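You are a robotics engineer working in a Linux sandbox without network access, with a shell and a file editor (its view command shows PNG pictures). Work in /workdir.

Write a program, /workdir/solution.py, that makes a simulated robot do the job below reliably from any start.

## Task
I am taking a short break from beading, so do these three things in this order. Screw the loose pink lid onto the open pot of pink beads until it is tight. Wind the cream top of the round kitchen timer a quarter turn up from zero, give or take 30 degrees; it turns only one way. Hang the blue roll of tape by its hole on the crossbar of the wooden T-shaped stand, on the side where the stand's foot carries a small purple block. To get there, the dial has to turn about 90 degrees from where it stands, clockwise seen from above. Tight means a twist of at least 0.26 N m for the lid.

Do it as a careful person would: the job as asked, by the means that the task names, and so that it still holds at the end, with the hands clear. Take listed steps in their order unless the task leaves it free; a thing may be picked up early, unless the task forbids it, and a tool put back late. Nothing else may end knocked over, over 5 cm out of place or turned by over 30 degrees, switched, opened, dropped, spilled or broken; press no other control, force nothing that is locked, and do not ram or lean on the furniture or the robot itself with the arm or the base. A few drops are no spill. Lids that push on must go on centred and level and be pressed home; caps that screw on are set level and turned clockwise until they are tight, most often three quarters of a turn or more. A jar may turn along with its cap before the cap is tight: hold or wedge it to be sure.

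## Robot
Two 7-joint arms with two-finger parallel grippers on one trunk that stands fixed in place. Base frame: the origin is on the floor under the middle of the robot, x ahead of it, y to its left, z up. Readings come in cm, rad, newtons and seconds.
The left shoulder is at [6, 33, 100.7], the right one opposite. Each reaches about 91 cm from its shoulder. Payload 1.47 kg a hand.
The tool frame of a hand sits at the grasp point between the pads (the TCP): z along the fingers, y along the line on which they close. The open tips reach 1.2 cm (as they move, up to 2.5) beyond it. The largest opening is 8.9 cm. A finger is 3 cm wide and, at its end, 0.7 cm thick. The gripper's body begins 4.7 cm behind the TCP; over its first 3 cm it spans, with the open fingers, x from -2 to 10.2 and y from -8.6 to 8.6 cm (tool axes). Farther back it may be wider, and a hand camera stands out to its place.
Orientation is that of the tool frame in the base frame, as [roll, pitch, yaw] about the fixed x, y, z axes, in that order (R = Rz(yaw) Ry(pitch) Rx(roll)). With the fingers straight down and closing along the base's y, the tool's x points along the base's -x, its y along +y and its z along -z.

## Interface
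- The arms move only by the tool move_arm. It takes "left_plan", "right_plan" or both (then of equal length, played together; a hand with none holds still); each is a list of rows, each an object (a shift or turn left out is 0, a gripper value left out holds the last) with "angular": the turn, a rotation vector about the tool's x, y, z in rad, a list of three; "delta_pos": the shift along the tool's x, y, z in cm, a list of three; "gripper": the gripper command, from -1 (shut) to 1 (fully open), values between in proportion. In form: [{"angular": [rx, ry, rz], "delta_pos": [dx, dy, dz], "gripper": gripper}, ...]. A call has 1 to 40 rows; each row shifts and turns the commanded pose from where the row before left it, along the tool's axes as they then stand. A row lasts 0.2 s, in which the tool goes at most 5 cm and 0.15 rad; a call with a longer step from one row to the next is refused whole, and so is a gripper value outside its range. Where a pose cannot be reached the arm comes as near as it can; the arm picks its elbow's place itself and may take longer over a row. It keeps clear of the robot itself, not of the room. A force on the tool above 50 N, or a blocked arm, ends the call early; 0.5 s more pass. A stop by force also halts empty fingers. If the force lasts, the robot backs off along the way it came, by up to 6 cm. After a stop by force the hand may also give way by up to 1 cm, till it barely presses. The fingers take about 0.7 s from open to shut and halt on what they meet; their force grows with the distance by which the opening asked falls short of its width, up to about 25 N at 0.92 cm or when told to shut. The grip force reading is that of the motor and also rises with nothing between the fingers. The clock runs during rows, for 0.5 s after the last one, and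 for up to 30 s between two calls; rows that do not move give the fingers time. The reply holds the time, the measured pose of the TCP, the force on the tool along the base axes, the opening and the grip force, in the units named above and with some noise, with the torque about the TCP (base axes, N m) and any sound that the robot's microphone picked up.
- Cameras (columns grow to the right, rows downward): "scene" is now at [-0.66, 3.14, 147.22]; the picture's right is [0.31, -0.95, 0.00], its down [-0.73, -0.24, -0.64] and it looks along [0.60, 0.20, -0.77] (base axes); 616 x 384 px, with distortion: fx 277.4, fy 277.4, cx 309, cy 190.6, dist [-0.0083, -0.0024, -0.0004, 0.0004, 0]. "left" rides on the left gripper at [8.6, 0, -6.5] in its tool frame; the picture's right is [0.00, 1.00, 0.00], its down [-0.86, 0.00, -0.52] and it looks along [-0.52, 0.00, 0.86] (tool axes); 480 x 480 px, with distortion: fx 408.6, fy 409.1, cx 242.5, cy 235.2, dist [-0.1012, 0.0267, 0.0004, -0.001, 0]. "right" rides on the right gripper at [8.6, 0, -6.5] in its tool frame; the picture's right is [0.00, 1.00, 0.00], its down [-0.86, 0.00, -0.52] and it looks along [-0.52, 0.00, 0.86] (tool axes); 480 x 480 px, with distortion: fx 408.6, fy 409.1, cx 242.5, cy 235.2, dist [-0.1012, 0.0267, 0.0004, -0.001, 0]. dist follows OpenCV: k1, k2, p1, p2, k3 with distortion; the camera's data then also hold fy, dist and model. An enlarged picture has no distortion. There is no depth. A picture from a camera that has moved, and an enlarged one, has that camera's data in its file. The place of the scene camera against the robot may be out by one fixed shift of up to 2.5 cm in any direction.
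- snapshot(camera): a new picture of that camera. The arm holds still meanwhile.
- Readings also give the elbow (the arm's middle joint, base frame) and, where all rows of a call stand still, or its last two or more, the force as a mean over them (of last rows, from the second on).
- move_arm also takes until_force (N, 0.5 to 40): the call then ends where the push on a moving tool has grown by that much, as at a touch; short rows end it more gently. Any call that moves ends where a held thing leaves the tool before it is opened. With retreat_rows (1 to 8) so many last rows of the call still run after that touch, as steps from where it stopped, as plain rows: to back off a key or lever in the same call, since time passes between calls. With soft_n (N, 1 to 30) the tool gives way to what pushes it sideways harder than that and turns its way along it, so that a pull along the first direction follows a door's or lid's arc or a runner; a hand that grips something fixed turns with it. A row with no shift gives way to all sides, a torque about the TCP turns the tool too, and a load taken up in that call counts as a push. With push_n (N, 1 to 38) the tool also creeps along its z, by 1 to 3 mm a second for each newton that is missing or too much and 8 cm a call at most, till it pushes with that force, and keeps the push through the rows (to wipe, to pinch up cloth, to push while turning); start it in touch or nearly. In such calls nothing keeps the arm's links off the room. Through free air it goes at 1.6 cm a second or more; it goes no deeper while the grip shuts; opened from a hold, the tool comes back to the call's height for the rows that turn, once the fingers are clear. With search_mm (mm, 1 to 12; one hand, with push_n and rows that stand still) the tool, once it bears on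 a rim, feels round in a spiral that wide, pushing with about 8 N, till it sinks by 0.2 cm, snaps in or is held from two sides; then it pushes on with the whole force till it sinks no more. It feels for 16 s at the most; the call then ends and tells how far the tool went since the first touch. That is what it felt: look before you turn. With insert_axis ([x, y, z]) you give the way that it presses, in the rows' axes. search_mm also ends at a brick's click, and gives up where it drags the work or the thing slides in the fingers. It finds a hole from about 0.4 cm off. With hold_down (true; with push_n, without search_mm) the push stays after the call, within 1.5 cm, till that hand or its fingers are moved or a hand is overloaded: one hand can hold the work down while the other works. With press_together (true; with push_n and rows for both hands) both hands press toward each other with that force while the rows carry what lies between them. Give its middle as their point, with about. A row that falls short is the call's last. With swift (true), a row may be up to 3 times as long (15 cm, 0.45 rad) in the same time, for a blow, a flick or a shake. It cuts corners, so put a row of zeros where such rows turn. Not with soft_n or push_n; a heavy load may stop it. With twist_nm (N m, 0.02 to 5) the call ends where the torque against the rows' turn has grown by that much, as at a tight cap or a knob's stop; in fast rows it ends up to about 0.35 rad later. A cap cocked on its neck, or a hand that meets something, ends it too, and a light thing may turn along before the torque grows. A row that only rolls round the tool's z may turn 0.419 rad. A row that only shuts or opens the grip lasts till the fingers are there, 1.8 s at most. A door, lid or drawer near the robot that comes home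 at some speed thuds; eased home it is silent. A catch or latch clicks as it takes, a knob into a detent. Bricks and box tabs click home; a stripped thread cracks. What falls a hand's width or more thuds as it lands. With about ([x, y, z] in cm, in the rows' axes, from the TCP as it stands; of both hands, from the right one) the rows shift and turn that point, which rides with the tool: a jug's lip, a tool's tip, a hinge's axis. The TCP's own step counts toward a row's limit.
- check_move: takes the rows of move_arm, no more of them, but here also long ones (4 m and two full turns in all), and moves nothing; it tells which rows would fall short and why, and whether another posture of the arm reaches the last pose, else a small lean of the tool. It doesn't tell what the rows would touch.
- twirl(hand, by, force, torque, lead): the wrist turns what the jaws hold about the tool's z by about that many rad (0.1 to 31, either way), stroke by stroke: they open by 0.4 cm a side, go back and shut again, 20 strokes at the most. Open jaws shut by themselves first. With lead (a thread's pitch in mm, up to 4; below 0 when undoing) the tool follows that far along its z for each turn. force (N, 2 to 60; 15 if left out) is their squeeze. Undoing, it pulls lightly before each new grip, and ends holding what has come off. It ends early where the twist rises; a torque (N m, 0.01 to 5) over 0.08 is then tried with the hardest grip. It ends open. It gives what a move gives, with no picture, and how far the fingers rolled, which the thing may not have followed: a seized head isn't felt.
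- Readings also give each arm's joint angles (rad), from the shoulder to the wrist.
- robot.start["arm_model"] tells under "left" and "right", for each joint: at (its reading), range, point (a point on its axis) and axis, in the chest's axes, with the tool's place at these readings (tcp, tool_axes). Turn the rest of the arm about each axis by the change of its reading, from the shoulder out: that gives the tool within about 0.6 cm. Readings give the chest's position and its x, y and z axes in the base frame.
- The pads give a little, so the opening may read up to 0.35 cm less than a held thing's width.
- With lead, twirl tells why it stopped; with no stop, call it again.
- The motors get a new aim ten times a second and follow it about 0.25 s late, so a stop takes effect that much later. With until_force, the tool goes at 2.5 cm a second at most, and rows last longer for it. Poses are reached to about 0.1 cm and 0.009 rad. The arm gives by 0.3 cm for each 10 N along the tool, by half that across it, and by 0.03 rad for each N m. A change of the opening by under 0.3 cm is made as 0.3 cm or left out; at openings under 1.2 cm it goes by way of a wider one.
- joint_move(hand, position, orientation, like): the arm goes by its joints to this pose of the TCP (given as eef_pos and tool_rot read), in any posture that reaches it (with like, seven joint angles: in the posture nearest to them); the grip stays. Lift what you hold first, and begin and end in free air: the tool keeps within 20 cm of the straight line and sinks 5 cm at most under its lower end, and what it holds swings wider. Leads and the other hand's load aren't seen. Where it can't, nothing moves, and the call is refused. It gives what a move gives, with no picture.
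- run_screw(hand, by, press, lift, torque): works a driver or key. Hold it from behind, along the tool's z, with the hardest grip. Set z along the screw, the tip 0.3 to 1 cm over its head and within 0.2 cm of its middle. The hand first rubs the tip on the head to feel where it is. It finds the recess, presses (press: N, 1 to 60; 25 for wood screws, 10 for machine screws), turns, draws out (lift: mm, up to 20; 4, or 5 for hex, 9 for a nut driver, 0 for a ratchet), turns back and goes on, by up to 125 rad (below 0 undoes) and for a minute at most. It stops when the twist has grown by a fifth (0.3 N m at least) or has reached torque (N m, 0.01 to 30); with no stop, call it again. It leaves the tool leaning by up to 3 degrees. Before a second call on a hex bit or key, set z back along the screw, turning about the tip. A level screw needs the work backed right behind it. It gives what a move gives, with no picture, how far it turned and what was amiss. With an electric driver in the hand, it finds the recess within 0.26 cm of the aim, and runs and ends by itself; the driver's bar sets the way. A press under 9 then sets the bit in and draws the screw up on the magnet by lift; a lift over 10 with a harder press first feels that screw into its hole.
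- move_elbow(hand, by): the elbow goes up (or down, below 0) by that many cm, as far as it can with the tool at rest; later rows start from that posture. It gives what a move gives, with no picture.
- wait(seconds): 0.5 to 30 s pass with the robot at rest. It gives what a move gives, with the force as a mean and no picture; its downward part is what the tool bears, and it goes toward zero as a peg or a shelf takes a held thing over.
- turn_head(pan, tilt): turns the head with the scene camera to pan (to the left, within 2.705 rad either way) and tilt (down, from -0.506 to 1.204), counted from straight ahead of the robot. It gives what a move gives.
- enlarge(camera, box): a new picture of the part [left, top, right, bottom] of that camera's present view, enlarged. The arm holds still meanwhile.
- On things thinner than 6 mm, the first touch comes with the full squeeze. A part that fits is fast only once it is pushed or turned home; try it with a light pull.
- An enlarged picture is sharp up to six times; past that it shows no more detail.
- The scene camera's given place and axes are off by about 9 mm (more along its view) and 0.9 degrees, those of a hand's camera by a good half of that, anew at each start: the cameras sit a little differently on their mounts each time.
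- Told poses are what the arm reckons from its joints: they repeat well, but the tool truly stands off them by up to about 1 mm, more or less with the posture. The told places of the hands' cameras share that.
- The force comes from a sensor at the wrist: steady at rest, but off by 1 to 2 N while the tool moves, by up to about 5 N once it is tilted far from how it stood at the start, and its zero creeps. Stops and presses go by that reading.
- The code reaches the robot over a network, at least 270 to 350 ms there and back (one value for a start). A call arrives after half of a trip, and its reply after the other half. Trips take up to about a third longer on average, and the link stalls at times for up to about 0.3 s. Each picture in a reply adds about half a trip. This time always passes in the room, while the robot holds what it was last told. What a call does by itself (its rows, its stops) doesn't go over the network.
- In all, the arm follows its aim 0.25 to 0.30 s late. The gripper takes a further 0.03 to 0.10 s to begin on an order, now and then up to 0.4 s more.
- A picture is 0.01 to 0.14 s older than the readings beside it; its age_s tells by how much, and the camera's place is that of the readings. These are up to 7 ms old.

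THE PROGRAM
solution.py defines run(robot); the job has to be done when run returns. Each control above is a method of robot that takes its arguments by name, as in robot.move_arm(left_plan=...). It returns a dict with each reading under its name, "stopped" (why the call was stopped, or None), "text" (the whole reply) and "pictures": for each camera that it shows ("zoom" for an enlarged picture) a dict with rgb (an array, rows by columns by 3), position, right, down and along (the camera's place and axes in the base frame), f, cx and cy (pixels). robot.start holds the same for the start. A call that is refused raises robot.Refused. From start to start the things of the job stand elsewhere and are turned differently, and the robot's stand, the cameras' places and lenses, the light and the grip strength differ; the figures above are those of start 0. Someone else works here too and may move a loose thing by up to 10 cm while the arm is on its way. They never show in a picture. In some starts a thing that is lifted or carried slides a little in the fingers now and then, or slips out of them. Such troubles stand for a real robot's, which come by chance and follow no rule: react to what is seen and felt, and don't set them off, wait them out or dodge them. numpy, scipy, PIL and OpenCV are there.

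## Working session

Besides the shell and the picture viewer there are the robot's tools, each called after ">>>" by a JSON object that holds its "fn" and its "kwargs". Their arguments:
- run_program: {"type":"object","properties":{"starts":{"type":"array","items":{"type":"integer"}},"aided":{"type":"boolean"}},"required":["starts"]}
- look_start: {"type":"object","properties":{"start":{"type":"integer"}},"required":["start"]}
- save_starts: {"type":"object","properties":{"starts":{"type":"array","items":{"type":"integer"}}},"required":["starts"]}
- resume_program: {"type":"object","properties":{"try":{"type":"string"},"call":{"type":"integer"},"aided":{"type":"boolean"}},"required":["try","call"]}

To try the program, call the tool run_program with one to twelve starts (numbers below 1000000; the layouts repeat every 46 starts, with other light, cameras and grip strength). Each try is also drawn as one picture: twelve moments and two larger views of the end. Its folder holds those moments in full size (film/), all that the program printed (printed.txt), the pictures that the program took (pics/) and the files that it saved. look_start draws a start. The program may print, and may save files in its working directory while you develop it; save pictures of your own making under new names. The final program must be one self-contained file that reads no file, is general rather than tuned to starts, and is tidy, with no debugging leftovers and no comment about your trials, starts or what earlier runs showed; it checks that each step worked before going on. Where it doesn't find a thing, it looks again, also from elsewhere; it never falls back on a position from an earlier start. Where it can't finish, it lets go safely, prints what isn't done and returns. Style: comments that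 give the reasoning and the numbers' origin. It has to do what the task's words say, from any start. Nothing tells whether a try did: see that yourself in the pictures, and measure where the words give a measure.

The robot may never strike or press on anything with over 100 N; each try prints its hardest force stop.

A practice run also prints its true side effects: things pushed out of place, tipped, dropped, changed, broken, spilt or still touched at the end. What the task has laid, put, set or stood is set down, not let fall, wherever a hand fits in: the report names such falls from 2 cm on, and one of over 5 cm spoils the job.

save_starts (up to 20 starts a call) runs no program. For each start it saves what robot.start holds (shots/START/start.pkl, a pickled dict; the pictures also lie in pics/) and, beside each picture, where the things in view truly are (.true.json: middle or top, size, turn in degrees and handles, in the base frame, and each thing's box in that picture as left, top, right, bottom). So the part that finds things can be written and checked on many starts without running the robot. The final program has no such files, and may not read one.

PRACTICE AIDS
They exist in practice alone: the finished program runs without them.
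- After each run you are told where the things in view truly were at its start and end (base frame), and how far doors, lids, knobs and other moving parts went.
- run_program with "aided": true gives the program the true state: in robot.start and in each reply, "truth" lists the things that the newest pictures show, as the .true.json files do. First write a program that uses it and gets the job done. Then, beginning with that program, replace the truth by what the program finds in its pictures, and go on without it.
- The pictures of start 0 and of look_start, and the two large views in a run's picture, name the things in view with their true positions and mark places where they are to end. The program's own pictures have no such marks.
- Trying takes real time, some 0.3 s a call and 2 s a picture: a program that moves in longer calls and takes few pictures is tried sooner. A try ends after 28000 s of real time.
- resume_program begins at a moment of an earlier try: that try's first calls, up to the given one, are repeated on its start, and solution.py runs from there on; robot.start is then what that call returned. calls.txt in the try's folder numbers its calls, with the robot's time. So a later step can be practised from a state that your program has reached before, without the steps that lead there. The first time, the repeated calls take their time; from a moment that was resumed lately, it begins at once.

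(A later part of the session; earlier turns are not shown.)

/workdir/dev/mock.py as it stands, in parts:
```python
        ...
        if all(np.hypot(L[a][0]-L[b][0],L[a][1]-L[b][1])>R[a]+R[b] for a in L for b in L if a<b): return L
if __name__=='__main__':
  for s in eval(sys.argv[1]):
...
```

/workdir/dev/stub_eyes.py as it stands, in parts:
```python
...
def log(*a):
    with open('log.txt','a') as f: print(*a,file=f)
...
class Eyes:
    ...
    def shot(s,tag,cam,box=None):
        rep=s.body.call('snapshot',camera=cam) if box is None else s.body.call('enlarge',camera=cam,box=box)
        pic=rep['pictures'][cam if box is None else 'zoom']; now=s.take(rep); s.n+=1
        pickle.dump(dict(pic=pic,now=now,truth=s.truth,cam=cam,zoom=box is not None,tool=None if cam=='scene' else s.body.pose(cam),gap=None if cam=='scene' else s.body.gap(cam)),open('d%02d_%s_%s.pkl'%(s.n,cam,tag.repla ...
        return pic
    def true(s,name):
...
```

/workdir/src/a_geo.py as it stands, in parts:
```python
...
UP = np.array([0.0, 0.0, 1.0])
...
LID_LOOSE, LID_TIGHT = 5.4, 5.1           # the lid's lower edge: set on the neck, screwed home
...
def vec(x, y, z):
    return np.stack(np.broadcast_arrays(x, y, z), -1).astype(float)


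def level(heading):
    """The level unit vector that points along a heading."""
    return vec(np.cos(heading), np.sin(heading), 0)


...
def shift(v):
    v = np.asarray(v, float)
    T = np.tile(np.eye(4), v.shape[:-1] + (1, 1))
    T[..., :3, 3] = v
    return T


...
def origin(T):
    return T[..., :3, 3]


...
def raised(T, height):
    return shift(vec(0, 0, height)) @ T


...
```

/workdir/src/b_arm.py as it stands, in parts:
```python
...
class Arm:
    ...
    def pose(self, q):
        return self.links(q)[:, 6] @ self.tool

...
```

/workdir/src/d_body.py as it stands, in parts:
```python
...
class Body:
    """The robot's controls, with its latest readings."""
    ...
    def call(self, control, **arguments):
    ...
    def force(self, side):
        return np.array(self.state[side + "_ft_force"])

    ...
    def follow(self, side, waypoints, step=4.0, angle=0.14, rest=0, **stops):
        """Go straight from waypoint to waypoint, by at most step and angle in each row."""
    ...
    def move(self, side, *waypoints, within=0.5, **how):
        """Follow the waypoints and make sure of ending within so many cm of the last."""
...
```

```bash
cd /workdir && cat src/b_arm.py
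```

```text
# --------------------------------------------------------------------------- the arm

def tip_reach(gap):
    """How far the finger tips stand beyond the TCP: 1.2 cm when open, 2.5 cm near shut.

    Each finger swings on a 5.5 cm link that stands 3.55 cm outward when the hand is open.
    """
    outward = 3.55 - (FULL_GAP - gap) / 2
    return 1.2 + math.sqrt(5.5 ** 2 - outward ** 2) - math.sqrt(5.5 ** 2 - 3.55 ** 2)


FINGER_BALLS, LINK_BALLS = 18, 9      # the first and the last of an arm's balls


def hand_balls(gap):
    """Balls (x, y, z, radius) in the tool frame that cover the hand, the fingers first."""
    tip, side = tip_reach(gap), gap / 2
    balls = [(x, s * (side + thick), tip - back, 0.7) for s in (1, -1) for x in (-0.9, 0, 0.9)
             for back, thick in ((0.6, 0.35), (1.7, 0.65), (2.9, 0.65))]
    for s in (1, -1):
        balls += [(x, s * (side + out), tip - back, 1.0) for x in (-0.7, 0.7)
                  for back, out in ((4.5, 1.0), (6.0, 2.4), (7.6, 3.9))]  # the finger's links
        balls += [(0, s * 2.8, -7.3, 2.7), (0, s * 2.1, -10.5, 3.4), (0, s * 1.5, -14.0, 4.1)]
    balls += [(0, 0, -7.3, 2.7), (0, -1, -17.5, 4.7), (0, 0, -21.5, 4.7), (0, 0, -25.5, 4.9)]
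    balls += [(9.2, 0, -8.65, 2.3), (6.0, 0, -11.0, 1.9), (-4.1, 0, -10.0, 2.3)]  # camera, mounts
    return np.array(balls)


class Arm:
    """Kinematics and bulk of one arm, for stacks of postures."""

    def __init__(self, start, side):
        model = start["arm_model"][side]
        chest = shift(start["chest position"])
        chest[:3, :3] = np.array(start["chest axes"]).T
        self.at = np.array(model["at"])
        self.low, self.high = np.array(model["range"]).T
        self.points = carry(chest, np.array(model["point"]))
        self.axes = unit(np.array(model["axis"]) @ chest[:3, :3].T)
        self.tool = chest @ shift(model["tcp"]) @ turn(
            Rotation.from_matrix(np.array(model["tool_axes"]).T).as_rotvec())
        self.twists = np.zeros((7, 4, 4))
        self.twists[:, :3, :3] = np.cross(np.eye(3), self.axes[:, None])
        self.twists[:, :3, 3] = np.cross(self.points, self.axes)
        self.shoulder, _, upper, elbow, wrist = self.points[:5]
        corner = wrist - (wrist - elbow) @ self.axes[4] * self.axes[4]
        self.upper_arm = np.array([(self.shoulder + upper) / 2, upper, elbow])
        self.forearm = corner + np.linspace(0, 1, 6)[:, None] * (wrist - corner)

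    def links(self, q):
        """How each link has moved from the model's posture, [posture, link, 4, 4]."""
        d = (q - self.at)[..., None, None]
        T = np.eye(4) + np.sin(d) * self.twists + (1 - np.cos(d)) * (self.twists @ self.twists)
        for i in range(1, 7):
            T[:, i] = T[:, i - 1] @ T[:, i]
        return T

    def pose(self, q):
        return self.links(q)[:, 6] @ self.tool

    def solve(self, q, goal, rounds):
        """Postures at goal by the least joint motion from q, which is how the robot follows
        rows too, and whether each got there."""
        for remaining in range(rounds, -1, -1):
            T = self.links(q)
            tool = T[:, 6] @ self.tool
            # 30 cm, a link's length, weighs as much as 1 rad.
            error = np.concatenate([(origin(goal) - origin(tool)) / 30,
                                    rotvec_of(goal @ inverse(tool))], -1)
            arrived = length(error) < 0.004
            if not remaining or arrived.all():
                return q, arrived
            axes = np.einsum("nijk,ik->nij", T[..., :3, :3], self.axes)
            points = np.einsum("nijk,ik->nij", T[..., :3, :3], self.points) + origin(T)
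            Jt = np.concatenate([np.cross(axes, origin(tool)[:, None] - points) / 30, axes], -1)
            normal = np.swapaxes(Jt, 1, 2) @ Jt + 1e-3 * np.eye(6)
            step = (Jt @ np.linalg.solve(normal, error[..., None]))[..., 0]
            step /= np.maximum(1, np.abs(step).max(-1, keepdims=True) / 0.5)
            q = np.clip(q + step, self.low, self.high)

    def seeds(self, goal):
        """Elbow-up postures from which to solve for goal: the wrist bent either way and the
        elbow swung to either side, with the last joint turned to suit."""
        toward = (origin(backed(goal, 25.0)) - self.shoulder) * (1, 1, 0)
        pan = heading_of(toward) * np.sign(self.axes[0, 2])
        shapes = np.array([[0, 0.3, 0, 1.7, 0, 1.3, 0], [0, 0.5, 0, 1.4, 0, -0.7, 0],
                           [0.4, 0.5, -0.6, 1.8, 1.2, 1.2, 0], [-0.4, 0.5, 0.6, 1.8, -1.2, 1.2, 0],
                           [0.4, 0.5, -0.6, 1.8, -1.2, 1.2, 0], [-0.4, 0.5, 0.6, 1.8, 1.2, 1.2, 0]])
        q = np.repeat(shapes[None], len(goal), 0)
        q[..., 0] += pan[:, None]
        q = q.reshape(-1, 7)
        rest = inverse(self.pose(q)) @ np.repeat(goal, len(shapes), 0)
        roll = np.arctan2(rest[:, 1, 0] - rest[:, 0, 1], rest[:, 0, 0] + rest[:, 1, 1])
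        q[:, 6] = roll * np.sign(self.axes[6] @ self.tool[:3, 2])
        return np.clip(q, self.low, self.high), np.repeat(np.arange(len(goal)), len(shapes))

    def slack(self, q):
        """How far a posture is from a joint's stop, a stretched elbow (which is straight at
        0.4 rad) or a straight wrist, where small moves of the tool need large ones of joints."""
        stops = np.minimum(q - self.low, self.high - q).min(-1)
        return np.minimum(np.minimum(stops, q[:, 3] - 0.45), np.abs(q[:, 5]))

    def balls(self, q, in_tool):
        """Centres and radii of the balls in_tool and of those that cover the links."""
        T = self.links(q)
        centres = [carry(T[:, 6] @ self.tool, in_tool[:, :3]),
                   carry(T[:, 3], self.forearm), carry(T[:, 2], self.upper_arm)]
        radii = np.r_[in_tool[:, 3], 6.0, 6.0, 6.0, 6.0, 6.5, 7.0, 7.0, 7.0, 7.0]
        return np.concatenate(centres, 1), radii


# --------------------------------------------------------------------------- planning

def to_segment(points, a, b):
    along = np.clip((points - a) @ (b - a) / ((b - a) @ (b - a)), 0, 1)
    return length(points - a - along[..., None] * (b - a))


def to_column(points, centre, radius, height):
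    """Distance to a cylinder that stands on the table."""
    side = length(points[..., :2] - centre[:2]) - radius
    top = points[..., 2] - TABLE - height
    return np.hypot(np.maximum(side, 0), np.maximum(top, 0)) + np.minimum(np.maximum(side, top), 0)


COLUMNS = {"pot": [(POT_RADIUS, LID_LOOSE + LID_HEIGHT)], "lid": [(LID_RADIUS, LID_HEIGHT)],
           "timer": [(TIMER_RADIUS, TIMER_HEIGHT)], "tape": [(TAPE_RADIUS, TAPE_WIDTH)],
           "stand": [(FOOT_RADIUS, FOOT_HEIGHT + 1.0), (POST_RADIUS, POST_HEIGHT)]}


@dataclass
class Room:
    """What a hand has to keep clear of.  Each thing's frame lies in the middle of its foot;
    the stand's x axis points along the half of the bar that is to take the tape."""
    things: dict
    table: object = None
    other_arm: tuple = None

    def without(self, *names):
        kept = {name: T for name, T in self.things.items() if name not in names}
        return Room(kept, self.table, self.other_arm)

    def to_things(self, centres):
        nearest = np.full(centres.shape[:-1], 99.0)
        for name, T in self.things.items():
            for radius, height in COLUMNS[name]:
                lifted = height + max(0.0, T[2, 3] - TABLE)
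                nearest = np.minimum(nearest, to_column(centres, origin(T), radius, lifted))
        if "stand" in self.things:
            ends = carry(self.things["stand"], vec((-8.0, 8.0), 0, BAR_HEIGHT))
            nearest = np.minimum(nearest, to_segment(centres, *ends) - BAR_RADIUS - 0.1)
        return nearest

    def clearance(self, centres, radii):
        """The least gap between each posture's balls and anything known."""
        nearest = self.to_things(centres)
        # Trunk and head fit within 15 cm of the robot's middle; each arm stands on a column.
        nearest = np.minimum(nearest, length(centres[..., :2]) - 15.0)
        to_columns = to_column(np.abs(centres[:, :-LINK_BALLS]), vec(6, 33, 0), 10.0, 34.0)
        nearest[:, :-LINK_BALLS] = np.minimum(nearest[:, :-LINK_BALLS], to_columns)
        if self.other_arm is not None:
            for centre, radius in zip(*self.other_arm):
                nearest = np.minimum(nearest, length(centres - centre) - radius)
        # The table's height is known exactly, so the hand may work close to it; the links,
        # whose shape is only roughly known, keep farther off everything.
        above = centres[..., 2] - TABLE + 1.5
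        above[:, :FINGER_BALLS] += 1.5
        gaps = np.minimum(nearest, above) - radii
        gaps[:, -LINK_BALLS:] -= 1.5
        return gaps.min(-1)

    def crowding(self, centres, radii):
        """How deep each posture dips toward clutter.  Its height is not known, so this is a
        cost and not a bar; trays, tubs and jars on a work table are mostly under 7 cm."""
        if self.table is None:
            return np.zeros(len(centres))
        top = np.maximum(centres[..., 2] - TABLE - 7.0, 0)
        gap = np.hypot(self.table.to_clutter(centres), top) - radii
        return np.maximum(1.0 - gap[:, FINGER_BALLS:].min(-1), 0)


def play(arm, q, routes, room, balls):
    """Follow routes from the postures q.  Gives a penalty for each, infinite where the arm
    can't follow or would touch something, and the postures at their ends."""
    # An elbow in its usual place, high over the line to the hand, is safest and nearest.
    unusual = 0.5 * q[:, 2] ** 2 + 0.05 * q[:, 4] ** 2
    q, count = q.copy(), len(q)
    room_left, slack, crowding = np.full(count, 99.0), np.full(count, 9.0), np.zeros(count)
    live = np.arange(count)
    for leg in range(routes.shape[1]):
        A, B = routes[:, max(leg - 1, 0)], routes[:, leg]
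        steps = steps_needed(A[live], B[live], 2.5, 0.2)
        for fraction in np.arange(1, steps + 1) / steps:
            q[live], arrived = arm.solve(q[live], between(A[live], B[live], fraction), 4)
            bulk = arm.balls(q[live], balls)
            room_left[live] = np.minimum(room_left[live], room.clearance(*bulk))
            crowding[live] = np.maximum(crowding[live], room.crowding(*bulk))
            slack[live] = np.minimum(slack[live], arm.slack(q[live]))
            live = live[arrived & (room_left[live] > 0.4) & (slack[live] > 0.12)]
            if not len(live):
                return np.full(count, np.inf), q
    penalty = np.full(count, np.inf)
    penalty[live] = (np.maximum(3.0 - room_left, 0) ** 2 + 0.5 * crowding + unusual
                     + 20 * np.maximum(0.5 - slack, 0) ** 2)[live]
    return penalty, q


def postures(arm, goals):
    """The distinct postures that reach each of goals, and which goal each belongs to."""
    q, which = arm.seeds(goals)
    q, arrived = arm.solve(q, goals[which], 25)
    q, which = q[arrived], which[arrived]
    _, first = np.unique(np.c_[which, np.round(q / 0.7)], axis=0, return_index=True)
    return q[first], which[first]


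def rate(arm, routes, room, balls):
    """For each route the least penalty with which it can be run, and the posture to start in."""
    penalty, start = np.full(len(routes), np.inf), np.zeros((len(routes), 7))
    q, which = postures(arm, routes[:, 0])
    if len(q):
        played, _ = play(arm, q, routes[which], room, balls)
        for i in np.argsort(-played):
            penalty[which[i]], start[which[i]] = played[i], q[i]
    return penalty, start


def joint_path(arm, q0, q1, room, balls):
    """Postures through which straight joint moves lead from q0 to q1 with room to spare.

    Two trees of postures grow from the ends until they meet; then corners are cut.
    """
    ends, radii = arm.balls(np.array([q0, q1]), balls)
    end_room, end_lowest = room.clearance(ends, radii), (ends[..., 2] - radii).min(-1)

    def free(a, b):
        q = np.linspace(a, b, math.ceil(np.abs(b - a).max() / 0.04) + 1)
        centres, _ = arm.balls(q, balls)
        # Away from its ends, the path keeps 4 cm from known things and 14 cm over the table.
        away = length(centres[:, None] - ends).max(-1)
        needed = np.minimum((end_room - 0.3 + 0.1 * away).min(-1), 4.0)
        floor = np.minimum((end_lowest - 1.0 + 0.25 * away).min(-1), TABLE + 14.0)
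        return ((room.clearance(centres, radii) > needed).all()
                and ((centres[..., 2] - radii).min(-1) > floor).all()
                and centres[..., 0].min() > -20.0 and np.abs(centres[..., 1]).max() < 82.0)

    def lineage(tree, i):
        return [tree[i][0]] + (lineage(tree, tree[i][1]) if i else [])

    if free(q0, q1):
        return [q1]
    random, trees = np.random.default_rng(0), ([(q0, 0)], [(q1, 0)])
    for attempt in range(1200):
        grown, other = trees[attempt % 2], trees[1 - attempt % 2]
        aim = q0 + random.random(7) * (q1 - q0) + random.normal(0, 0.25 + attempt / 1500, 7)
        aim[1] -= 0.4 * random.random()  # a raised shoulder is the likeliest way over things
        aim = np.clip(aim, arm.low + 0.1, arm.high - 0.1)
        i = int(np.argmin([length(q - aim) for q, _ in grown]))
        new = grown[i][0] + (aim - grown[i][0]) * min(1.0, 0.7 / length(aim - grown[i][0]))
        if not free(grown[i][0], new):
            continue
        grown.append((new, i))
        j = int(np.argmin([length(q - new) for q, _ in other]))
        if free(new, other[j][0]):
            rest = lineage(grown, len(grown) - 1)[::-1] + lineage(other, j)
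            rest, path = rest[::-1] if attempt % 2 else rest, []
            while len(rest) > 1:
                rest = rest[next((k for k in range(len(rest) - 1, 1, -1)
                                  if free(rest[0], rest[k])), 1):]
                path.append(rest[0])
            return path
    raise Unfinished("found no free way for the arm")
```

```bash
cd /workdir && cat src/e_plans.py
```

```text
# --------------------------------------------------------------------------- ways to do the steps

HEADINGS = np.arange(24) * 15 * DEG
LOOK_BACK = 9.0      # from this far before a grasp, the thing is in the middle of the picture


def choose(arm, routes, costs, room, balls, what):
    """The best of the routes: its index, and the posture in which to begin it."""
    penalty, start = rate(arm, routes, room, balls)
    best = int(np.argmin(penalty + costs))
    if not np.isfinite(penalty[best]):
        raise Unfinished(f"found no way to {what}")
    return best, start[best]


def viewing(point, heading, lean, distance):
    """A tool pose from which the hand's camera has point in its middle, at that distance."""
    in_tool = vec(8.6, 0, -6.5) + distance * vec(-0.52, 0, 0.86)
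    return hand_pose(point, heading, lean) @ shift(-in_tool)


def circling_route(point, heading, lean, near):
    """Four views that differ in side, slant and distance, to tell how the camera sits."""
    views = ((50, 0, 10), (15, -20, 0), (-15, 5, 1), (-50, -15, 6))
    return route_of(*(viewing(point, heading + swing * DEG, lean + slant * DEG, near + more)
                      for swing, slant, more in views))


# The lid.  It runs down its thread in some 260 degrees.  One hand does the first 140, in which
# the thread takes 0.035 N m and the table can hold the pot; two hands do the rest.
LID_GAP, POT_GAP, TURN_GAP = 7.0, 7.2, 6.3
RUN_DOWN = 140 * DEG
STROKE = 60 * DEG
TIGHT = 0.38         # N m: the 0.26 asked for, with half as much again for the sensor's errors
LID_TIPS = 0.1       # the finger tips stay this far over the lid's lower edge


def lid_grasp(foot, heading, lean=0.0):
    return hand_pose(foot + LID_TIPS * UP, heading, lean, tip_reach(2 * LID_RADIUS))


def screwing_route(pot, heading):
    """Over the pot, down on it, round with the lid, and up again."""
    seat = pot + LID_LOOSE * UP
    turns = [lid_grasp(seat, heading - RUN_DOWN * k / 4) for k in range(5)]
    return route_of(ring_view(turns[0]), raised(turns[0], 2.0), *turns, raised(turns[-1], 6.0))


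def lid_route(lid, pot, heading, swing):
    """Pick the lid up, and on to the pot at the height of the look at its ring."""
    pick, screwing = lid_grasp(lid, heading), screwing_route(pot, heading + swing)
    lifted = raised(pick, screwing[:, 0, 2, 3] - pick[..., 2, 3])
    return np.concatenate([route_of(backed(pick, LOOK_BACK), pick, lifted), screwing], 1)


def ring_view(seated):
    """Beside the pot, from where the held lid hides none of its ring."""
    return seated @ shift(vec(-5.5, 0, -2.4))


def holding_route(pot, heading):
    """The steadying hand comes in low, 22 degrees off level so that its body clears the table,
    and takes the pot under its shoulder with the finger tips, out of the other hand's way."""
    grasp = hand_pose(pot + 2.6 * UP, heading, -68 * DEG, 1.5)
    return route_of(raised(backed(grasp, LOOK_BACK), 3.0), backed(grasp, 6.0), grasp)


def tightening_route(pot, heading):
    """The turning hand leans 20 degrees away from the steadying one, and its stroke stays
    within 30 degrees of facing it, which keeps their knuckles apart."""
    seat = pot + (LID_TIGHT + 0.25) * UP
    first, middle, last = (lid_grasp(seat, heading + k * STROKE / 2, 20 * DEG) for k in (1, 0, -1))
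    return route_of(backed(first, LOOK_BACK), first, middle, last, backed(last, LOOK_BACK))


def two_hand_penalties(arms, spots, room):
    """How well both hands can work on the pot at each of spots, [spot, heading]."""
    headings = np.arange(-135, 46, 15) * DEG
    pot, heading = spots[:, None], headings[None]
    penalty, _ = rate(arms["left"], holding_route(pot, heading), room, hand_balls(POT_GAP))
    turning = tightening_route(pot, heading)
    fit = np.isfinite(penalty)
    if fit.any():
        penalty[fit] += rate(arms["right"], turning[fit], room, hand_balls(TURN_GAP))[0]
    return penalty.reshape(len(spots), -1), headings


def screwing_penalties(arms, spots, room):
    routes = screwing_route(spots[:, None], HEADINGS[None, ::2])
    return rate(arms["right"], routes, room, hand_balls(LID_GAP))[0].reshape(len(spots), -1).min(1)


def workplace_penalties(arms, spots, room):
    """How well the whole closing can be done at each of spots."""
    penalty = two_hand_penalties(arms, spots, room)[0].min(1)
    fit = np.isfinite(penalty)
    if fit.any():
        penalty[fit] += screwing_penalties(arms, spots[fit], room)
    return penalty


def pot_route(source, target, heading, lean):
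    """The pot goes upright and 1.5 cm over the table, so that a slip would not spill it."""
    take, leave = (hand_pose(foot + 2.2 * UP, heading, lean, tip_reach(2 * POT_RADIUS))
                   for foot in (source, target))
    return route_of(backed(take, LOOK_BACK), take, raised(take, 1.5), raised(leave, 1.5), leave,
                    backed(leave, LOOK_BACK))


def pot_ways():
    heading, lean = options(HEADINGS, np.array([0, -15, 15, -30]) * DEG)
    return heading, lean, np.abs(lean) * 2


def free_for_pot(source, targets, room):
    """Whether the pot has 1 cm to spare along the straight line to each of targets."""
    line = source + np.linspace(0, 1, 30)[None, :, None] * (targets - source)[:, None]
    free = room.to_things(line + 1.5 * UP).min(-1) > POT_RADIUS + 1.0
    if room.table is not None:
        spare = room.table.to_clutter(line)
        free &= spare.min(-1) > np.minimum(spare[:, 0] - 0.5, POT_RADIUS + 1.0)
    return free


# The timer.  It runs back by 0.1 degree a second once wound, so it is wound a little past
# the quarter, which leaves it within the 30 degrees allowed for seven minutes.
WIND = 102 * DEG
TIMER_GAP = 8.5


def winding_route(timer, heading, lean, angle):
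    """The finger tips stay 0.9 cm over the timer's base, which must not be gripped."""
    tips = timer + (TIMER_BASE + 0.9) * UP
    turns = [hand_pose(tips, heading - angle * k / 4, lean, tip_reach(2 * TIMER_RADIUS))
             for k in range(5)]
    return route_of(backed(turns[0], LOOK_BACK), *turns, backed(turns[-1], 7.0))


# The tape.
HANG_AT = 5.5        # from the post: leaves 1.75 cm of bar beyond the tape and room for the hand
PICK_GAP, WALL_GAP, RELEASE_GAP = 5.6, 2.2, 3.5
TAPE_BALLS = np.c_[np.r_[ring(4.7, 0.7, 16), ring(4.7, 1.8, 16)], np.full(32, 0.95)]


def wall_grasp(side, lean):
    """The tool's pose in the tape's frame when it holds the wall on the tape's x axis.

    One finger goes into the hole, where its two edges meet the wall along a chord.  A leaning
    finger makes a longer chord, and its lowest corner stays 0.4 cm over the table.
    """
    sin, cos = abs(math.sin(lean)), math.cos(lean)
    tip_height = 0.4 + FINGER_WIDTH / 2 * sin
    ahead = FINGER_WIDTH / 2 * cos
    behind = FINGER_WIDTH / 2 / cos + (TAPE_WIDTH - tip_height) * sin / cos
    inner = math.sqrt(TAPE_HOLE ** 2 - ((ahead + behind) / 2) ** 2)
    along = -side * np.sign(lean) * (behind - ahead) / 2
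    tip = vec((inner + TAPE_RADIUS) / 2, along, tip_height)
    return hand_pose(tip, side * math.pi / 2, lean, tip_reach(WALL_GAP))


def with_tape(grasp):
    held = np.c_[carry(inverse(grasp), TAPE_BALLS[:, :3]), TAPE_BALLS[:, 3]]
    return np.r_[hand_balls(WALL_GAP), held]


def hanging_ways():
    """Ways to present the tape to the bar, as turns in the stand's frame, and their costs.

    The hand may be on either face of the tape and anywhere round it.  As the hole is six
    times as wide as the bar, the tape may also be askew, which gives the arm more reach.
    """
    askew = [(0.0, 0.0)] + [(a * DEG, b * 45 * DEG) for a in (14, 27) for b in range(8)]
    face, clock, askew = options((1, -1), np.arange(12) * 30 * DEG, askew)
    amount, way = askew.T
    ways = (turn(vec(0, amount * np.cos(way), amount * np.sin(way)))
            @ turn(vec(0, face * math.pi / 2, 0)) @ turn(vec(0, 0, clock)))
    return ways, (amount / (16 * DEG)) ** 2


def hanging_route(stand, ways, grasp):
    """Before the bar's end, threaded on, lowered onto the bar, fingers drawn out, and away.

    The bar goes through the hole 0.6 cm off its middle, away from the finger that is in it.
    """
    normal = ways[..., :3, 2]
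    pitch = np.abs(normal[..., 2])
    sag = TAPE_HOLE * np.sqrt(1 - pitch ** 2) - TAPE_WIDTH / 2 * pitch - BAR_RADIUS

    def at(distance, drop, aside):
        middle = shift(vec(distance, 0, BAR_HEIGHT - drop))
        return stand @ middle @ ways @ shift(vec(aside, 0, -TAPE_WIDTH / 2)) @ grasp

    skew = TAPE_RADIUS * length(normal[..., 1:])
    lowered = at(HANG_AT, sag, 0)
    drawn = shift(3.2 * normal @ stand[:3, :3].T) @ lowered
    return route_of(at(BAR_REACH + 3.0 + skew, 0, 0.6), at(HANG_AT, 0, 0.6), lowered, drawn,
                    backed(drawn, 6.0))


def hanging_penalties(arm, q, routes, room, grasp):
    """Play the hanging routes from the postures q: the tape held, then the hand open."""
    threading, q = play(arm, q, routes[:, :2], room, with_tape(grasp))
    return threading + play(arm, q, routes[:, 1:], room, hand_balls(RELEASE_GAP))[0]


def detours(A, B, stand):
    """Ways from A to B for the held tape: straight, over the stand, and round it."""
    middle = between(A, B, 0.5)
    outward = unit((origin(middle) - origin(stand)) * (1, 1, 0))
    high = TABLE + POST_HEIGHT + 13.0
    return [route_of(A, between(A, B, 0.3), between(A, B, 0.7), B),
            route_of(A, shift(10 * outward) @ between(A, B, 0.35),
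                     shift(10 * outward) @ between(A, B, 0.8), B),
            route_of(A, *(raised(T, high - T[..., 2, 3]) for T in (A, B)), B)]


def duration(routes):
    """Seconds that routes take at the rows' top speed."""
    steps = inverse(routes[:, :-1]) @ routes[:, 1:]
    return np.maximum(length(origin(steps)) / 20, length(rotvec_of(steps)) / 0.7).sum(-1)


@dataclass
class TapePlan:
    cost: float
    posture: np.ndarray      # at the look before the pick
    pick: np.ndarray         # the tool's pose at the pick, in the frame of the lying tape
    grasp: np.ndarray        # the same, counted from the gripped place on the wall
    carry: np.ndarray        # waypoints from the lifted tape to the bar's end
    way: np.ndarray

    def carrying(self, tape):
        return [raised(tape @ self.pick, 9.0), *self.carry[1:]]

    def works(self, arm, q, tape, room):
        """Whether the arm can go through with it from the posture q."""
        pick = tape @ self.pick
        picking = route_of(arm.pose(q[None])[0], backed(pick, 6.0), pick, raised(pick, 9.0))
        first, q = play(arm, q[None], picking, room, hand_balls(PICK_GAP))
        second, q = play(arm, q, route_of(*self.carrying(tape)), room, with_tape(self.grasp))
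        hanging = hanging_route(room.things["stand"], self.way, self.grasp)
        return np.isfinite(first + second + hanging_penalties(arm, q, hanging, room, self.grasp))[0]


def plan_tape(arm, tape, room):
    """Find the hanging first, as it has the least room, and then work back to the pick."""
    stand, (ways, costs), plans = room.things["stand"], hanging_ways(), []
    for side, lean in itertools.product((1, -1), (-22 * DEG, 22 * DEG, -38 * DEG)):
        grasp = wall_grasp(side, lean)
        routes = hanging_route(stand, ways, grasp)
        q, which = postures(arm, routes[:, 0])
        if not len(q):
            continue
        hanging = hanging_penalties(arm, q, routes[which], room, grasp) + costs[which]
        best = [i for i in np.argsort(hanging)[:8] if np.isfinite(hanging[i])]
        if not best:
            continue
        index, place = options(best, HEADINGS[::2])
        pick = turn(vec(0, 0, place)) @ grasp
        lifted = raised(tape @ pick, 9.0)
        for back in detours(routes[which[index], 0], lifted, stand):
            carrying, q_lifted = play(arm, q[index], back, room, with_tape(grasp))
            picking, q_look = play(
                arm, q_lifted, route_of(lifted, tape @ pick, backed(tape @ pick, LOOK_BACK + 3)),
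                room, hand_balls(PICK_GAP))
            total = hanging[index] + carrying + picking + 0.5 * duration(back) + abs(lean)
            i = int(np.argmin(total))
            plans.append(TapePlan(total[i], q_look[i], pick[i], grasp, back[i, ::-1],
                                  ways[which[index[i]]]))
    for plan in sorted(plans, key=lambda plan: plan.cost):
        if np.isfinite(plan.cost) and plan.works(arm, plan.posture, tape, room):
            return plan
    raise Unfinished("found no way to bring the tape to the bar")
```

>>> {"fn": "resume_program", "kwargs": {"try": "018_start7", "call": 50, "aided": true}}

```text
start 7: the program ran to its end; ended at 189 s after 86 calls; force stops 0; side effects: bead pot pink/cap is still touched; picture: runs/019_start7/film.png
truly, at the start (base frame, cm): pink bead pot middle [54.7, -14.2, 78.0], turned -120.0 degrees; dial middle [72.0, -9.7, 79.8], turned to 0.0 degrees (shut 0.0, open 355.0); masking tape middle [59.1, 27.7, 76.2], turned -68.0 degrees; stand's bar top [65.5, 5.2, 92.8], turned -36.0 degrees; bracelet stand middle [61.4, 8.1, 85.1], turned -36.0 degrees; lid middle [53.0, -25.0, 75.6], turned -90.0 degrees; loom base middle [64.7, 7.8, 76.8], turned -36.0 degrees; loose blue loom band middle [69.9, -21.0, 75.1]; loose blue loom band middle [69.4, -17.2, 75.1]
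truly, at the end (base frame, cm): pink bead pot middle [54.6, -14.5, 79.0], turned -120.0 degrees; dial middle [72.0, -9.7, 79.8], turned to 0.0 degrees (shut 0.0, open 355.0); masking tape middle [59.1, 27.7, 76.2], turned -68.0 degrees; stand's bar top [65.5, 5.2, 92.8], turned -36.0 degrees; lid middle [54.6, -14.5, 82.1], turned -90.0 degrees; loose blue loom band middle [69.4, -17.2, 75.1]; loose blue loom band middle [69.9, -21.0, 75.1]; loose blue loom band middle [71.8, -16.9, 75.2]; kitchen timer middle [72.0, -9.7, 76.7], turned 63.0 degrees; loose blue loom band middle [71.7, -21.1, 75.1]; loose blue loom band middle [72.5, -18.8, 75.1]; loose blue loom band middle [73.1, -17.9, 75.1]; tool drawer middle [59.2, -23.0, 65.1], slid to 0.0 (shut 0.0, open 28.0); bracelet stand middle [61.4, 8.1, 85.1], turned -36.0 degrees; loose pink loom band middle [77.9, -17.9, 75.1]; loom base middle [64.7, 7.8, 76.8], turned -36.0 degrees
truly, parts that move: dial turns from 0 (shut) to 355 (open) degrees: 0 at the start, 0 to 0 on the way, 0 at the end; tool drawer slides from 0 (shut) to 280 (open) mm: 0 at the start, 0 to 0 on the way, 0 at the end
```

```bash
cd /workdir && cat runs/019_start7/log.txt; sed -n 45,56p runs/018_start7/calls.txt | cut -c1-200
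```

```text
0 0 [ 0.05 -0.02  0.07] [ 0.1 -0.1  0.3] [0.01, 0.0, 0.01]
0 0.07 [ 0.08 -0.02  0.08] [ 0.  -0.1  0.1] [0.0, 0.0, 0.01]
0 -0.07 [-0.    0.01  0.06] [ 0.2 -0.2 -0.1] [0.03, 0.03, 0.01]
0 0.14 [0.17 0.01 0.06] [ 0.1 -0.3  0.2] [0.02, 0.04, 0.0]
0 -0.14 [-0.07  0.02  0.06] [0.2 0.  0.2] [-0.01, 0.0, 0.0]
0 0.21 [ 0.27 -0.    0.06] [ 0.  -0.2  0.2] [0.05, -0.01, 0.0]
0 -0.21 [-0.18 -0.02  0.05] [0.2 0.  0.1] [-0.01, 0.01, 0.0]
0 0.28 [0.32 0.06 0.04] [-0.2  0.2  0.1] [-0.02, -0.03, 0.0]
0 -0.28 [-0.29  0.02  0.07] [0.3 0.  0.2] [0.01, 0.0, 0.0]
{'name': 'lid', 'centre': [54.5, -14.2, 82.1], 'size': [4.9, 4.9, 1.2], 'yaw': -90.0, 'tilt': 0, 'foot_top_z': [81.4, 82.7]} {'name': 'pink bead pot', 'centre': [54.5, -14.3, 79.0], 'size': [5.2, 5.2, 6.0], 'yaw': -120.0, 'tilt': 0, 'foot_top_z': [76.0, 82.0]}
1 0 [0.01 0.05 0.06] [0.2 0.  0.1] [0.0, 0.01, 0.0]
1 0.07 [0.01 0.11 0.08] [-0.3  0.2  0.3] [-0.02, 0.0, 0.0]
1 -0.07 [ 0.02 -0.04  0.07] [0.  0.3 0. ] [-0.06, -0.01, 0.0]
1 0.14 [0.05 0.17 0.06] [0.2 0.2 0. ] [-0.03, -0.01, 0.0]
1 -0.14 [-0.03 -0.17  0.06] [-0.3  0.1  0.2] [-0.03, -0.02, 0.0]
1 0.21 [0.04 0.29 0.07] [ 0.1  0.  -0.1] [0.0, 0.01, -0.01]
1 -0.21 [ 0.06 -0.19  0.05] [-0.2 -0.2  0. ] [0.01, 0.0, 0.0]
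1 0.28 [0.08 0.32 0.08] [0.  0.3 0.1] [-0.03, 0.02, 0.0]
1 -0.28 [-0.01 -0.28  0.06] [ 0.  -0.1  0.2] [0.01, -0.02, 0.01]
{'name': 'lid', 'centre': [54.6, -14.5, 82.1], 'size': [4.9, 4.9, 1.2], 'yaw': -90.0, 'tilt': 0, 'foot_top_z': [81.5, 82.7]} {'name': 'pink bead pot', 'centre': [54.6, -14.5, 79.0], 'size': [5.2, 5.2, 6.0], 'yaw': -120.0, 'tilt': 0, 'foot_top_z': [76.0, 82.0]}
45 65.3 s joint_move
46 65.7 s snapshot
47 71.0 s move_arm
48 72.1 s move_arm
49 74.0 s move_arm
50 75.9 s move_arm
51 76.2 s snapshot
52 78.3 s move_arm
53 79.3 s move_arm
54 80.4 s move_arm
55 82.3 s move_arm
56 84.0 s move_arm
```

```bash
cd /workdir && cat > /tmp/x.py <<'EOF'
def run(robot):
    b=Body(robot); s='right'; e=Eyes(b)
    e.shot('x','right'); c=np.array(e.truth['lid']['centre'])-0.6*UP; pot=origin(e.true('pot'))
    seated=shift(pot+LID_LOOSE*UP-c)@b.pose(s)
    b.move(s,raised(seated,2.4),raised(seated,1.2),within=0.06)
    for r in (0.45,0.36,0.29,0.23,0.18,0.13,0.08,0):
        for a in range(4):
            v=r*level(a*math.pi/2)
            b.move(s,shift(v)@raised(seated,1.2),within=0.05)
            b.follow(s,[shift(v)@raised(seated,-0.6)],step=0.2,until_force=3)
            p=origin(b.pose(s))-origin(seated)
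            log(r,a,p.round(2),b.force(s),b.state['right_torque'])
            if p[2]<0.3: 
                e.shot('x','right'); log(e.truth['lid'],e.truth['pink bead pot']); return
            b.follow(s,[raised(b.pose(s),1.2-p[2])])
        e.shot('x','right'); log(e.truth['lid']['centre'],e.truth['pink bead pot']['centre'],(origin(b.pose(s))-origin(seated)).round(2))
EOF
cat src/a_geo.py src/b_arm.py dev/stub_eyes.py src/d_body.py /tmp/x.py > solution.py
```

```text
(no output)
```

>>> {"fn": "resume_program", "kwargs": {"try": "018_start7", "call": 50, "aided": true}}

```text
start 7: the program ran to its end; ended at 181 s after 85 calls; force stops 0; side effects: bead pot pink/cap is still touched; picture: runs/020_start7/film.png
truly, at the start (base frame, cm): pink bead pot middle [54.7, -14.2, 78.0], turned -120.0 degrees; dial middle [72.0, -9.7, 79.8], turned to 0.0 degrees (shut 0.0, open 355.0); masking tape middle [59.1, 27.7, 76.2], turned -68.0 degrees; stand's bar top [65.5, 5.2, 92.8], turned -36.0 degrees; bracelet stand middle [61.4, 8.1, 85.1], turned -36.0 degrees; lid middle [53.0, -25.0, 75.6], turned -90.0 degrees; loom base middle [64.7, 7.8, 76.8], turned -36.0 degrees; loose blue loom band middle [69.9, -21.0, 75.1]; loose blue loom band middle [69.4, -17.2, 75.1]
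truly, at the end (base frame, cm): pink bead pot middle [54.8, -14.0, 78.0], turned -120.0 degrees; dial middle [72.0, -9.7, 79.8], turned to 0.0 degrees (shut 0.0, open 355.0); masking tape middle [59.1, 27.7, 76.2], turned -68.0 degrees; stand's bar top [65.5, 5.2, 92.8], turned -36.0 degrees; lid middle [54.7, -14.0, 81.1], turned -90.0 degrees; loose blue loom band middle [69.4, -17.2, 75.1]; loose blue loom band middle [69.9, -21.0, 75.1]; kitchen timer middle [72.0, -9.7, 76.7], turned 63.0 degrees; loose blue loom band middle [71.8, -16.9, 75.2]; loose blue loom band middle [72.5, -18.8, 75.1]; loose blue loom band middle [71.7, -21.1, 75.1]; loose blue loom band middle [73.1, -17.9, 75.1]; tool drawer middle [59.2, -23.0, 65.1], slid to 0.0 (shut 0.0, open 28.0); bracelet stand middle [61.4, 8.1, 85.1], turned -36.0 degrees; loose pink loom band middle [77.9, -17.9, 75.1]; loom hook middle [78.8, 0.8, 75.3], turned 48.0 degrees
truly, parts that move: dial turns from 0 (shut) to 355 (open) degrees: 0 at the start, 0 to 0 on the way, 0 at the end; tool drawer slides from 0 (shut) to 280 (open) mm: 0 at the start, 0 to 0 on the way, 0 at the end
```

```bash
cd /workdir && cat runs/020_start7/log.txt
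```

```text
0.45 0 [0.46 0.02 0.61] [-0.1 -0.1  0.7] [0.02, -0.02, 0.0]
0.45 1 [-0.    0.41  0.61] [-0.2 -0.1  0.8] [-0.01, 0.0, 0.01]
0.45 2 [-0.41  0.06  0.6 ] [ 0.2 -0.1  0.7] [0.01, -0.03, 0.0]
0.45 3 [-0.01 -0.43  0.63] [-0.1  0.   0.3] [0.0, -0.02, -0.01]
[54.8, -14.7, 82.1] [54.7, -14.2, 78.0] [ 0.02 -0.43  1.17]
0.36 0 [0.34 0.02 0.61] [-0.1  0.   0.4] [0.0, -0.01, 0.0]
0.36 1 [-0.02  0.32  0.6 ] [0.  0.2 0.5] [-0.03, 0.03, 0.0]
0.36 2 [-0.39  0.06  0.62] [-0.3  0.1  0.7] [0.0, -0.02, 0.0]
0.36 3 [-0.04 -0.38  0.63] [ 0.  -0.2  0.5] [0.02, 0.0, 0.0]
[54.8, -14.6, 82.2] [54.8, -14.2, 78.0] [ 0.03 -0.39  1.16]
0.29 0 [0.22 0.02 0.64] [0.1 0.3 0.6] [-0.03, 0.02, 0.0]
0.29 1 [-0.    0.33  0.6 ] [0.  0.2 0.4] [-0.03, 0.02, 0.0]
0.29 2 [-0.26  0.03  0.6 ] [-0.3  0.1  0.5] [-0.02, -0.02, 0.0]
0.29 3 [ 0.04 -0.3   0.6 ] [0.  0.  0.1] [-0.01, 0.01, 0.0]
[54.7, -14.5, 82.1] [54.8, -14.2, 78.0] [-0.02 -0.29  1.18]
0.23 0 [0.26 0.07 0.62] [-0.1  0.2 -0.1] [-0.03, -0.01, 0.0]
0.23 1 [0.02 0.21 0.6 ] [-0.3  0.   0.4] [-0.02, -0.04, 0.0]
0.23 2 [-0.15  0.01  0.6 ] [-0.1  0.1  0.5] [-0.01, -0.01, 0.0]
0.23 3 [ 0.05 -0.23  0.61] [-0.2  0.1  0.5] [-0.02, -0.01, 0.0]
[54.7, -14.5, 82.2] [54.9, -14.1, 78.0] [-0.   -0.25  1.27]
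0.18 0 [ 0.15 -0.03  0.55] [ 0.  -0.1 -0.6] [0.02, 0.01, -0.01]
0.18 1 [0.05 0.25 0.07] [0.1 0.  0. ] [0.0, 0.0, 0.0]
{'name': 'lid', 'centre': [54.7, -14.0, 81.1], 'size': [4.9, 4.9, 1.2], 'yaw': -90.0, 'tilt': 0, 'foot_top_z': [80.4, 81.7]} {'name': 'pink bead pot', 'centre': [54.8, -14.0, 78.0], 'size': [5.2, 5.2, 6.0], 'yaw': -120.0, 'tilt': 0, 'foot_top_z': [75.0, 81.0]}
```

```bash
cd /workdir && cat > /tmp/x.py <<'EOF'
def run(robot):
    b=Body(robot); s='right'; e=Eyes(b)
    e.shot('x','right'); c=np.array(e.truth['lid']['centre'])-0.6*UP; pot=origin(e.true('pot'))
    seated=shift(pot+LID_LOOSE*UP-c)@b.pose(s)
    v=vec(0.25,-0.2,0)
    b.move(s,raised(seated,2.4),shift(v)@raised(seated,1.2),within=0.06)
    b.follow(s,[shift(v)@raised(seated,-0.6)],step=0.2,until_force=3)
    log((origin(b.pose(s))-origin(seated)).round(2),b.state['time_s'])
    r=b.call('move_arm',right_plan=[{},{}],push_n=6,search_mm=5)
    log(r['text'])
    log((origin(b.pose(s))-origin(seated)).round(2),b.state['time_s'])
    e.shot('x','right'); log(e.truth['lid'],e.truth['pink bead pot'])
EOF
cat src/a_geo.py src/b_arm.py dev/stub_eyes.py src/d_body.py /tmp/x.py > solution.py
```

```text
(no output)
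```

>>> {"fn": "resume_program", "kwargs": {"try": "018_start7", "call": 50, "aided": true}}

```text
start 7: the program ran to its end; ended at 94 s after 8 calls; force stops 0; side effects: bead pot pink/cap is still touched; picture: runs/021_start7/film.png
truly, at the start (base frame, cm): pink bead pot middle [54.7, -14.2, 78.0], turned -120.0 degrees; dial middle [72.0, -9.7, 79.8], turned to 0.0 degrees (shut 0.0, open 355.0); masking tape middle [59.1, 27.7, 76.2], turned -68.0 degrees; stand's bar top [65.5, 5.2, 92.8], turned -36.0 degrees; bracelet stand middle [61.4, 8.1, 85.1], turned -36.0 degrees; lid middle [53.0, -25.0, 75.6], turned -90.0 degrees; loom base middle [64.7, 7.8, 76.8], turned -36.0 degrees; loose blue loom band middle [69.9, -21.0, 75.1]; loose blue loom band middle [69.4, -17.2, 75.1]
truly, at the end (base frame, cm): pink bead pot middle [54.7, -13.9, 78.0], turned -120.0 degrees; dial middle [72.0, -9.7, 79.8], turned to 0.0 degrees (shut 0.0, open 355.0); masking tape middle [59.1, 27.7, 76.2], turned -68.0 degrees; stand's bar top [65.5, 5.2, 92.8], turned -36.0 degrees; lid middle [54.7, -13.9, 81.1], turned -90.0 degrees; loose blue loom band middle [69.4, -17.2, 75.1]; loose blue loom band middle [69.9, -21.0, 75.1]; kitchen timer middle [72.0, -9.7, 76.7], turned 63.0 degrees; loose blue loom band middle [71.8, -16.9, 75.2]; loose blue loom band middle [72.5, -18.8, 75.1]; loose blue loom band middle [71.7, -21.1, 75.1]; loose blue loom band middle [73.1, -17.9, 75.1]; tool drawer middle [59.2, -23.0, 65.1], slid to 0.0 (shut 0.0, open 28.0); bracelet stand middle [61.4, 8.1, 85.1], turned -36.0 degrees; loose pink loom band middle [77.9, -17.9, 75.1]; loom hook middle [78.8, 0.8, 75.3], turned 48.0 degrees
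truly, parts that move: dial turns from 0 (shut) to 355 (open) degrees: 0 at the start, 0 to 0 on the way, 0 at the end; tool drawer slides from 0 (shut) to 280 (open) mm: 0 at the start, 0 to 0 on the way, 0 at the end
```

```bash
cd /workdir && cat runs/021_start7/log.txt | cut -c1-600
```

```text
[ 0.23 -0.18  0.61] 83.2
time_s: 93.8
left_eef_pos: [24.01, 62.01, 111.99]
left_tool_rot: [3.138, 0.002, 0.157]
left_ft_force: [-0.5, 0.3, 0.1]
left_mean force: [-0.45, 0.22, 0.22]
left_torque: [-0.04, -0.08, 0.0]
left_finger_gap: 8.88
left_grasp_force: 0.0
left_joint angles: [-0.401, -0.503, -0.44, 2.019, -0.206, 1.587, -0.639]
left_elbow: [-4.0, 31.2, 128.71]
right_eef_pos: [54.67, -13.9, 82.88]
right_tool_rot: [3.141, 0.007, 2.627]
right_ft_force: [-0.3, -0.2, 0.4]
right_mean force: [-0.62, -0.27, 5.68]
right_torque: [-0.01, -0.01, 0.0]
right_finger_gap: 4.88
right_grasp_force: 28.0
right_joint angles: [0.262, 0.353, 0.12, 2.011, -0.066, 0.777, -2.204]
right_elbow: [20.3, -28.49, 126.39]
right joints allow a turn about the tool's z of: [5.934, -1.396]
the right tool went since the first touch: [-0.27, 0.43, -0.54]
chest position: [-0.0, -0.0, 100.72]
chest axes: [[1.0, 0.0, 0.0], [0.0, 1.0, 0.0], [0.0, 0.0, 1.0]]
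head pan, tilt: [-0.002, 0.901]
stopped in row 2 (right hand): it sank and bears again, or is held from two sides; the commanded pose is now the measured one
[0.01 0.27 0.07] 93.8
{'name': 'lid', 'centre': [54.7, -13.9, 81.1], 'size': [4.9, 4.9, 1.2], 'yaw': -90.0, 'tilt': 0, 'foot_top_z': [80.4, 81.7]} {'name': 'pink bead pot', 'centre': [54.7, -13.9, 78.0], 'size': [5.2, 5.2, 6.0], 'yaw': -120.0, 'tilt': 0, 'foot_top_z': [75.0, 81.0]}
```

```bash
cd /workdir; ls runs/018_start7/*.pkl runs/018_start14/*.pkl | xargs -n1 basename | tr '\n' ' '; cat > dev/sheet.py <<'EOF'
import sys,pickle,cv2,numpy as np
def sheet(ims,out,cols=4,w=480):
    cells=[]
    for im,label in ims:
        s=w/max(im.shape[:2]); im=cv2.resize(im,None,fx=s,fy=s,interpolation=cv2.INTER_AREA if s<1 else cv2.INTER_CUBIC)
        cv2.putText(im,label,(3,14),0,0.5,(255,255,0),1); cells.append(im)
    rows=[]
    for i in range(0,len(cells),cols):
        h=max(c.shape[0] for c in cells[i:i+cols]); r=np.zeros((h,w*cols,3),np.uint8)
        for j,c in enumerate(cells[i:i+cols]): r[:c.shape[0],j*w:j*w+c.shape[1]]=c
        rows.append(r)
    cv2.imwrite(out,np.vstack(rows)[...,::-1])
if __name__=='__main__':
    sheet([(np.ascontiguousarray(pickle.load(open(f,'rb'))['pic']['rgb']),f.split('/')[-1][:-4]) for f in sys.argv[2:]],sys.argv[1])
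EOF
python3 dev/sheet.py /tmp/s.png runs/018_start14/d*right*.pkl runs/018_start14/d*left*.pkl
```

```text
d01_scene_over.pkl d02_scene_stand.pkl d03_scene_pot.pkl d04_scene_lid.pkl d05_scene_timer.pkl d06_scene_tape.pkl d07_right_lid.pkl d08_right_calib.pkl d09_right_calib.pkl d10_right_calib.pkl d11_right_calib.pkl d12_left_tape.pkl d13_left_calib.pkl d14_left_calib.pkl d15_left_calib.pkl d16_left_calib.pkl d17_scene_over.pkl d18_scene_stand.pkl d19_scene_pot.pkl d20_scene_timer.pkl d21_right_pot.pkl d22_right_lid.pkl d23_right_lidpot.pkl d24_right_closed-pot.pkl d25_left_closed-pot.pkl d26_right_closed-pot.pkl d27_right_closed-pot.pkl d28_scene_over.pkl d29_scene_timer.pkl d30_scene_stand.pkl d31_left_timer.pkl d32_scene_over.pkl d33_scene_stand.pkl d34_scene_tape.pkl d35_scene_timer.pkl d36_left_stand.pkl d37_left_tape.pkl d38_left_tapestand.pkl d39_scene_overheld.pkl d40_scene_standheld.pkl d41_scene_over.pkl d42_scene_hung.pkl d01_scene_over.pkl d02_scene_stand.pkl d03_scene_pot.pkl d04_scene_lid.pkl d05_scene_timer.pkl d06_scene_tape.pkl d07_right_lid.pkl d08_right_calib.pkl d09_right_calib.pkl d10_right_calib.pkl d11_right_calib.pkl d12_left_tape.pkl d13_left_calib.pkl d14_left_calib.pkl d15_left_calib.pkl d16_left_calib.pkl d17_scene_over.pkl d18_scene_stand.pkl d19_scene_pot.pkl d20_scene_timer.pkl d21_right_pot.pkl d22_right_lid.pkl d23_right_lidpot.pkl d24_right_lidpot.pkl d25_right_lidpot.pkl d26_right_closed-pot.pkl d27_left_closed-pot.pkl d28_right_closed-pot.pkl d29_right_closed-pot.pkl d30_scene_over.pkl d31_scene_timer.pkl d32_scene_stand.pkl d33_right_timer.pkl d34_scene_over.pkl d35_scene_stand.pkl d36_scene_tape.pkl d37_scene_timer.pkl d38_left_stand.pkl d39_left_tape.pkl d40_left_tapestand.pkl d41_scene_overheld.pkl d42_scene_standheld.pkl d43_scene_over.pkl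 d44_scene_hung.pkl 
```

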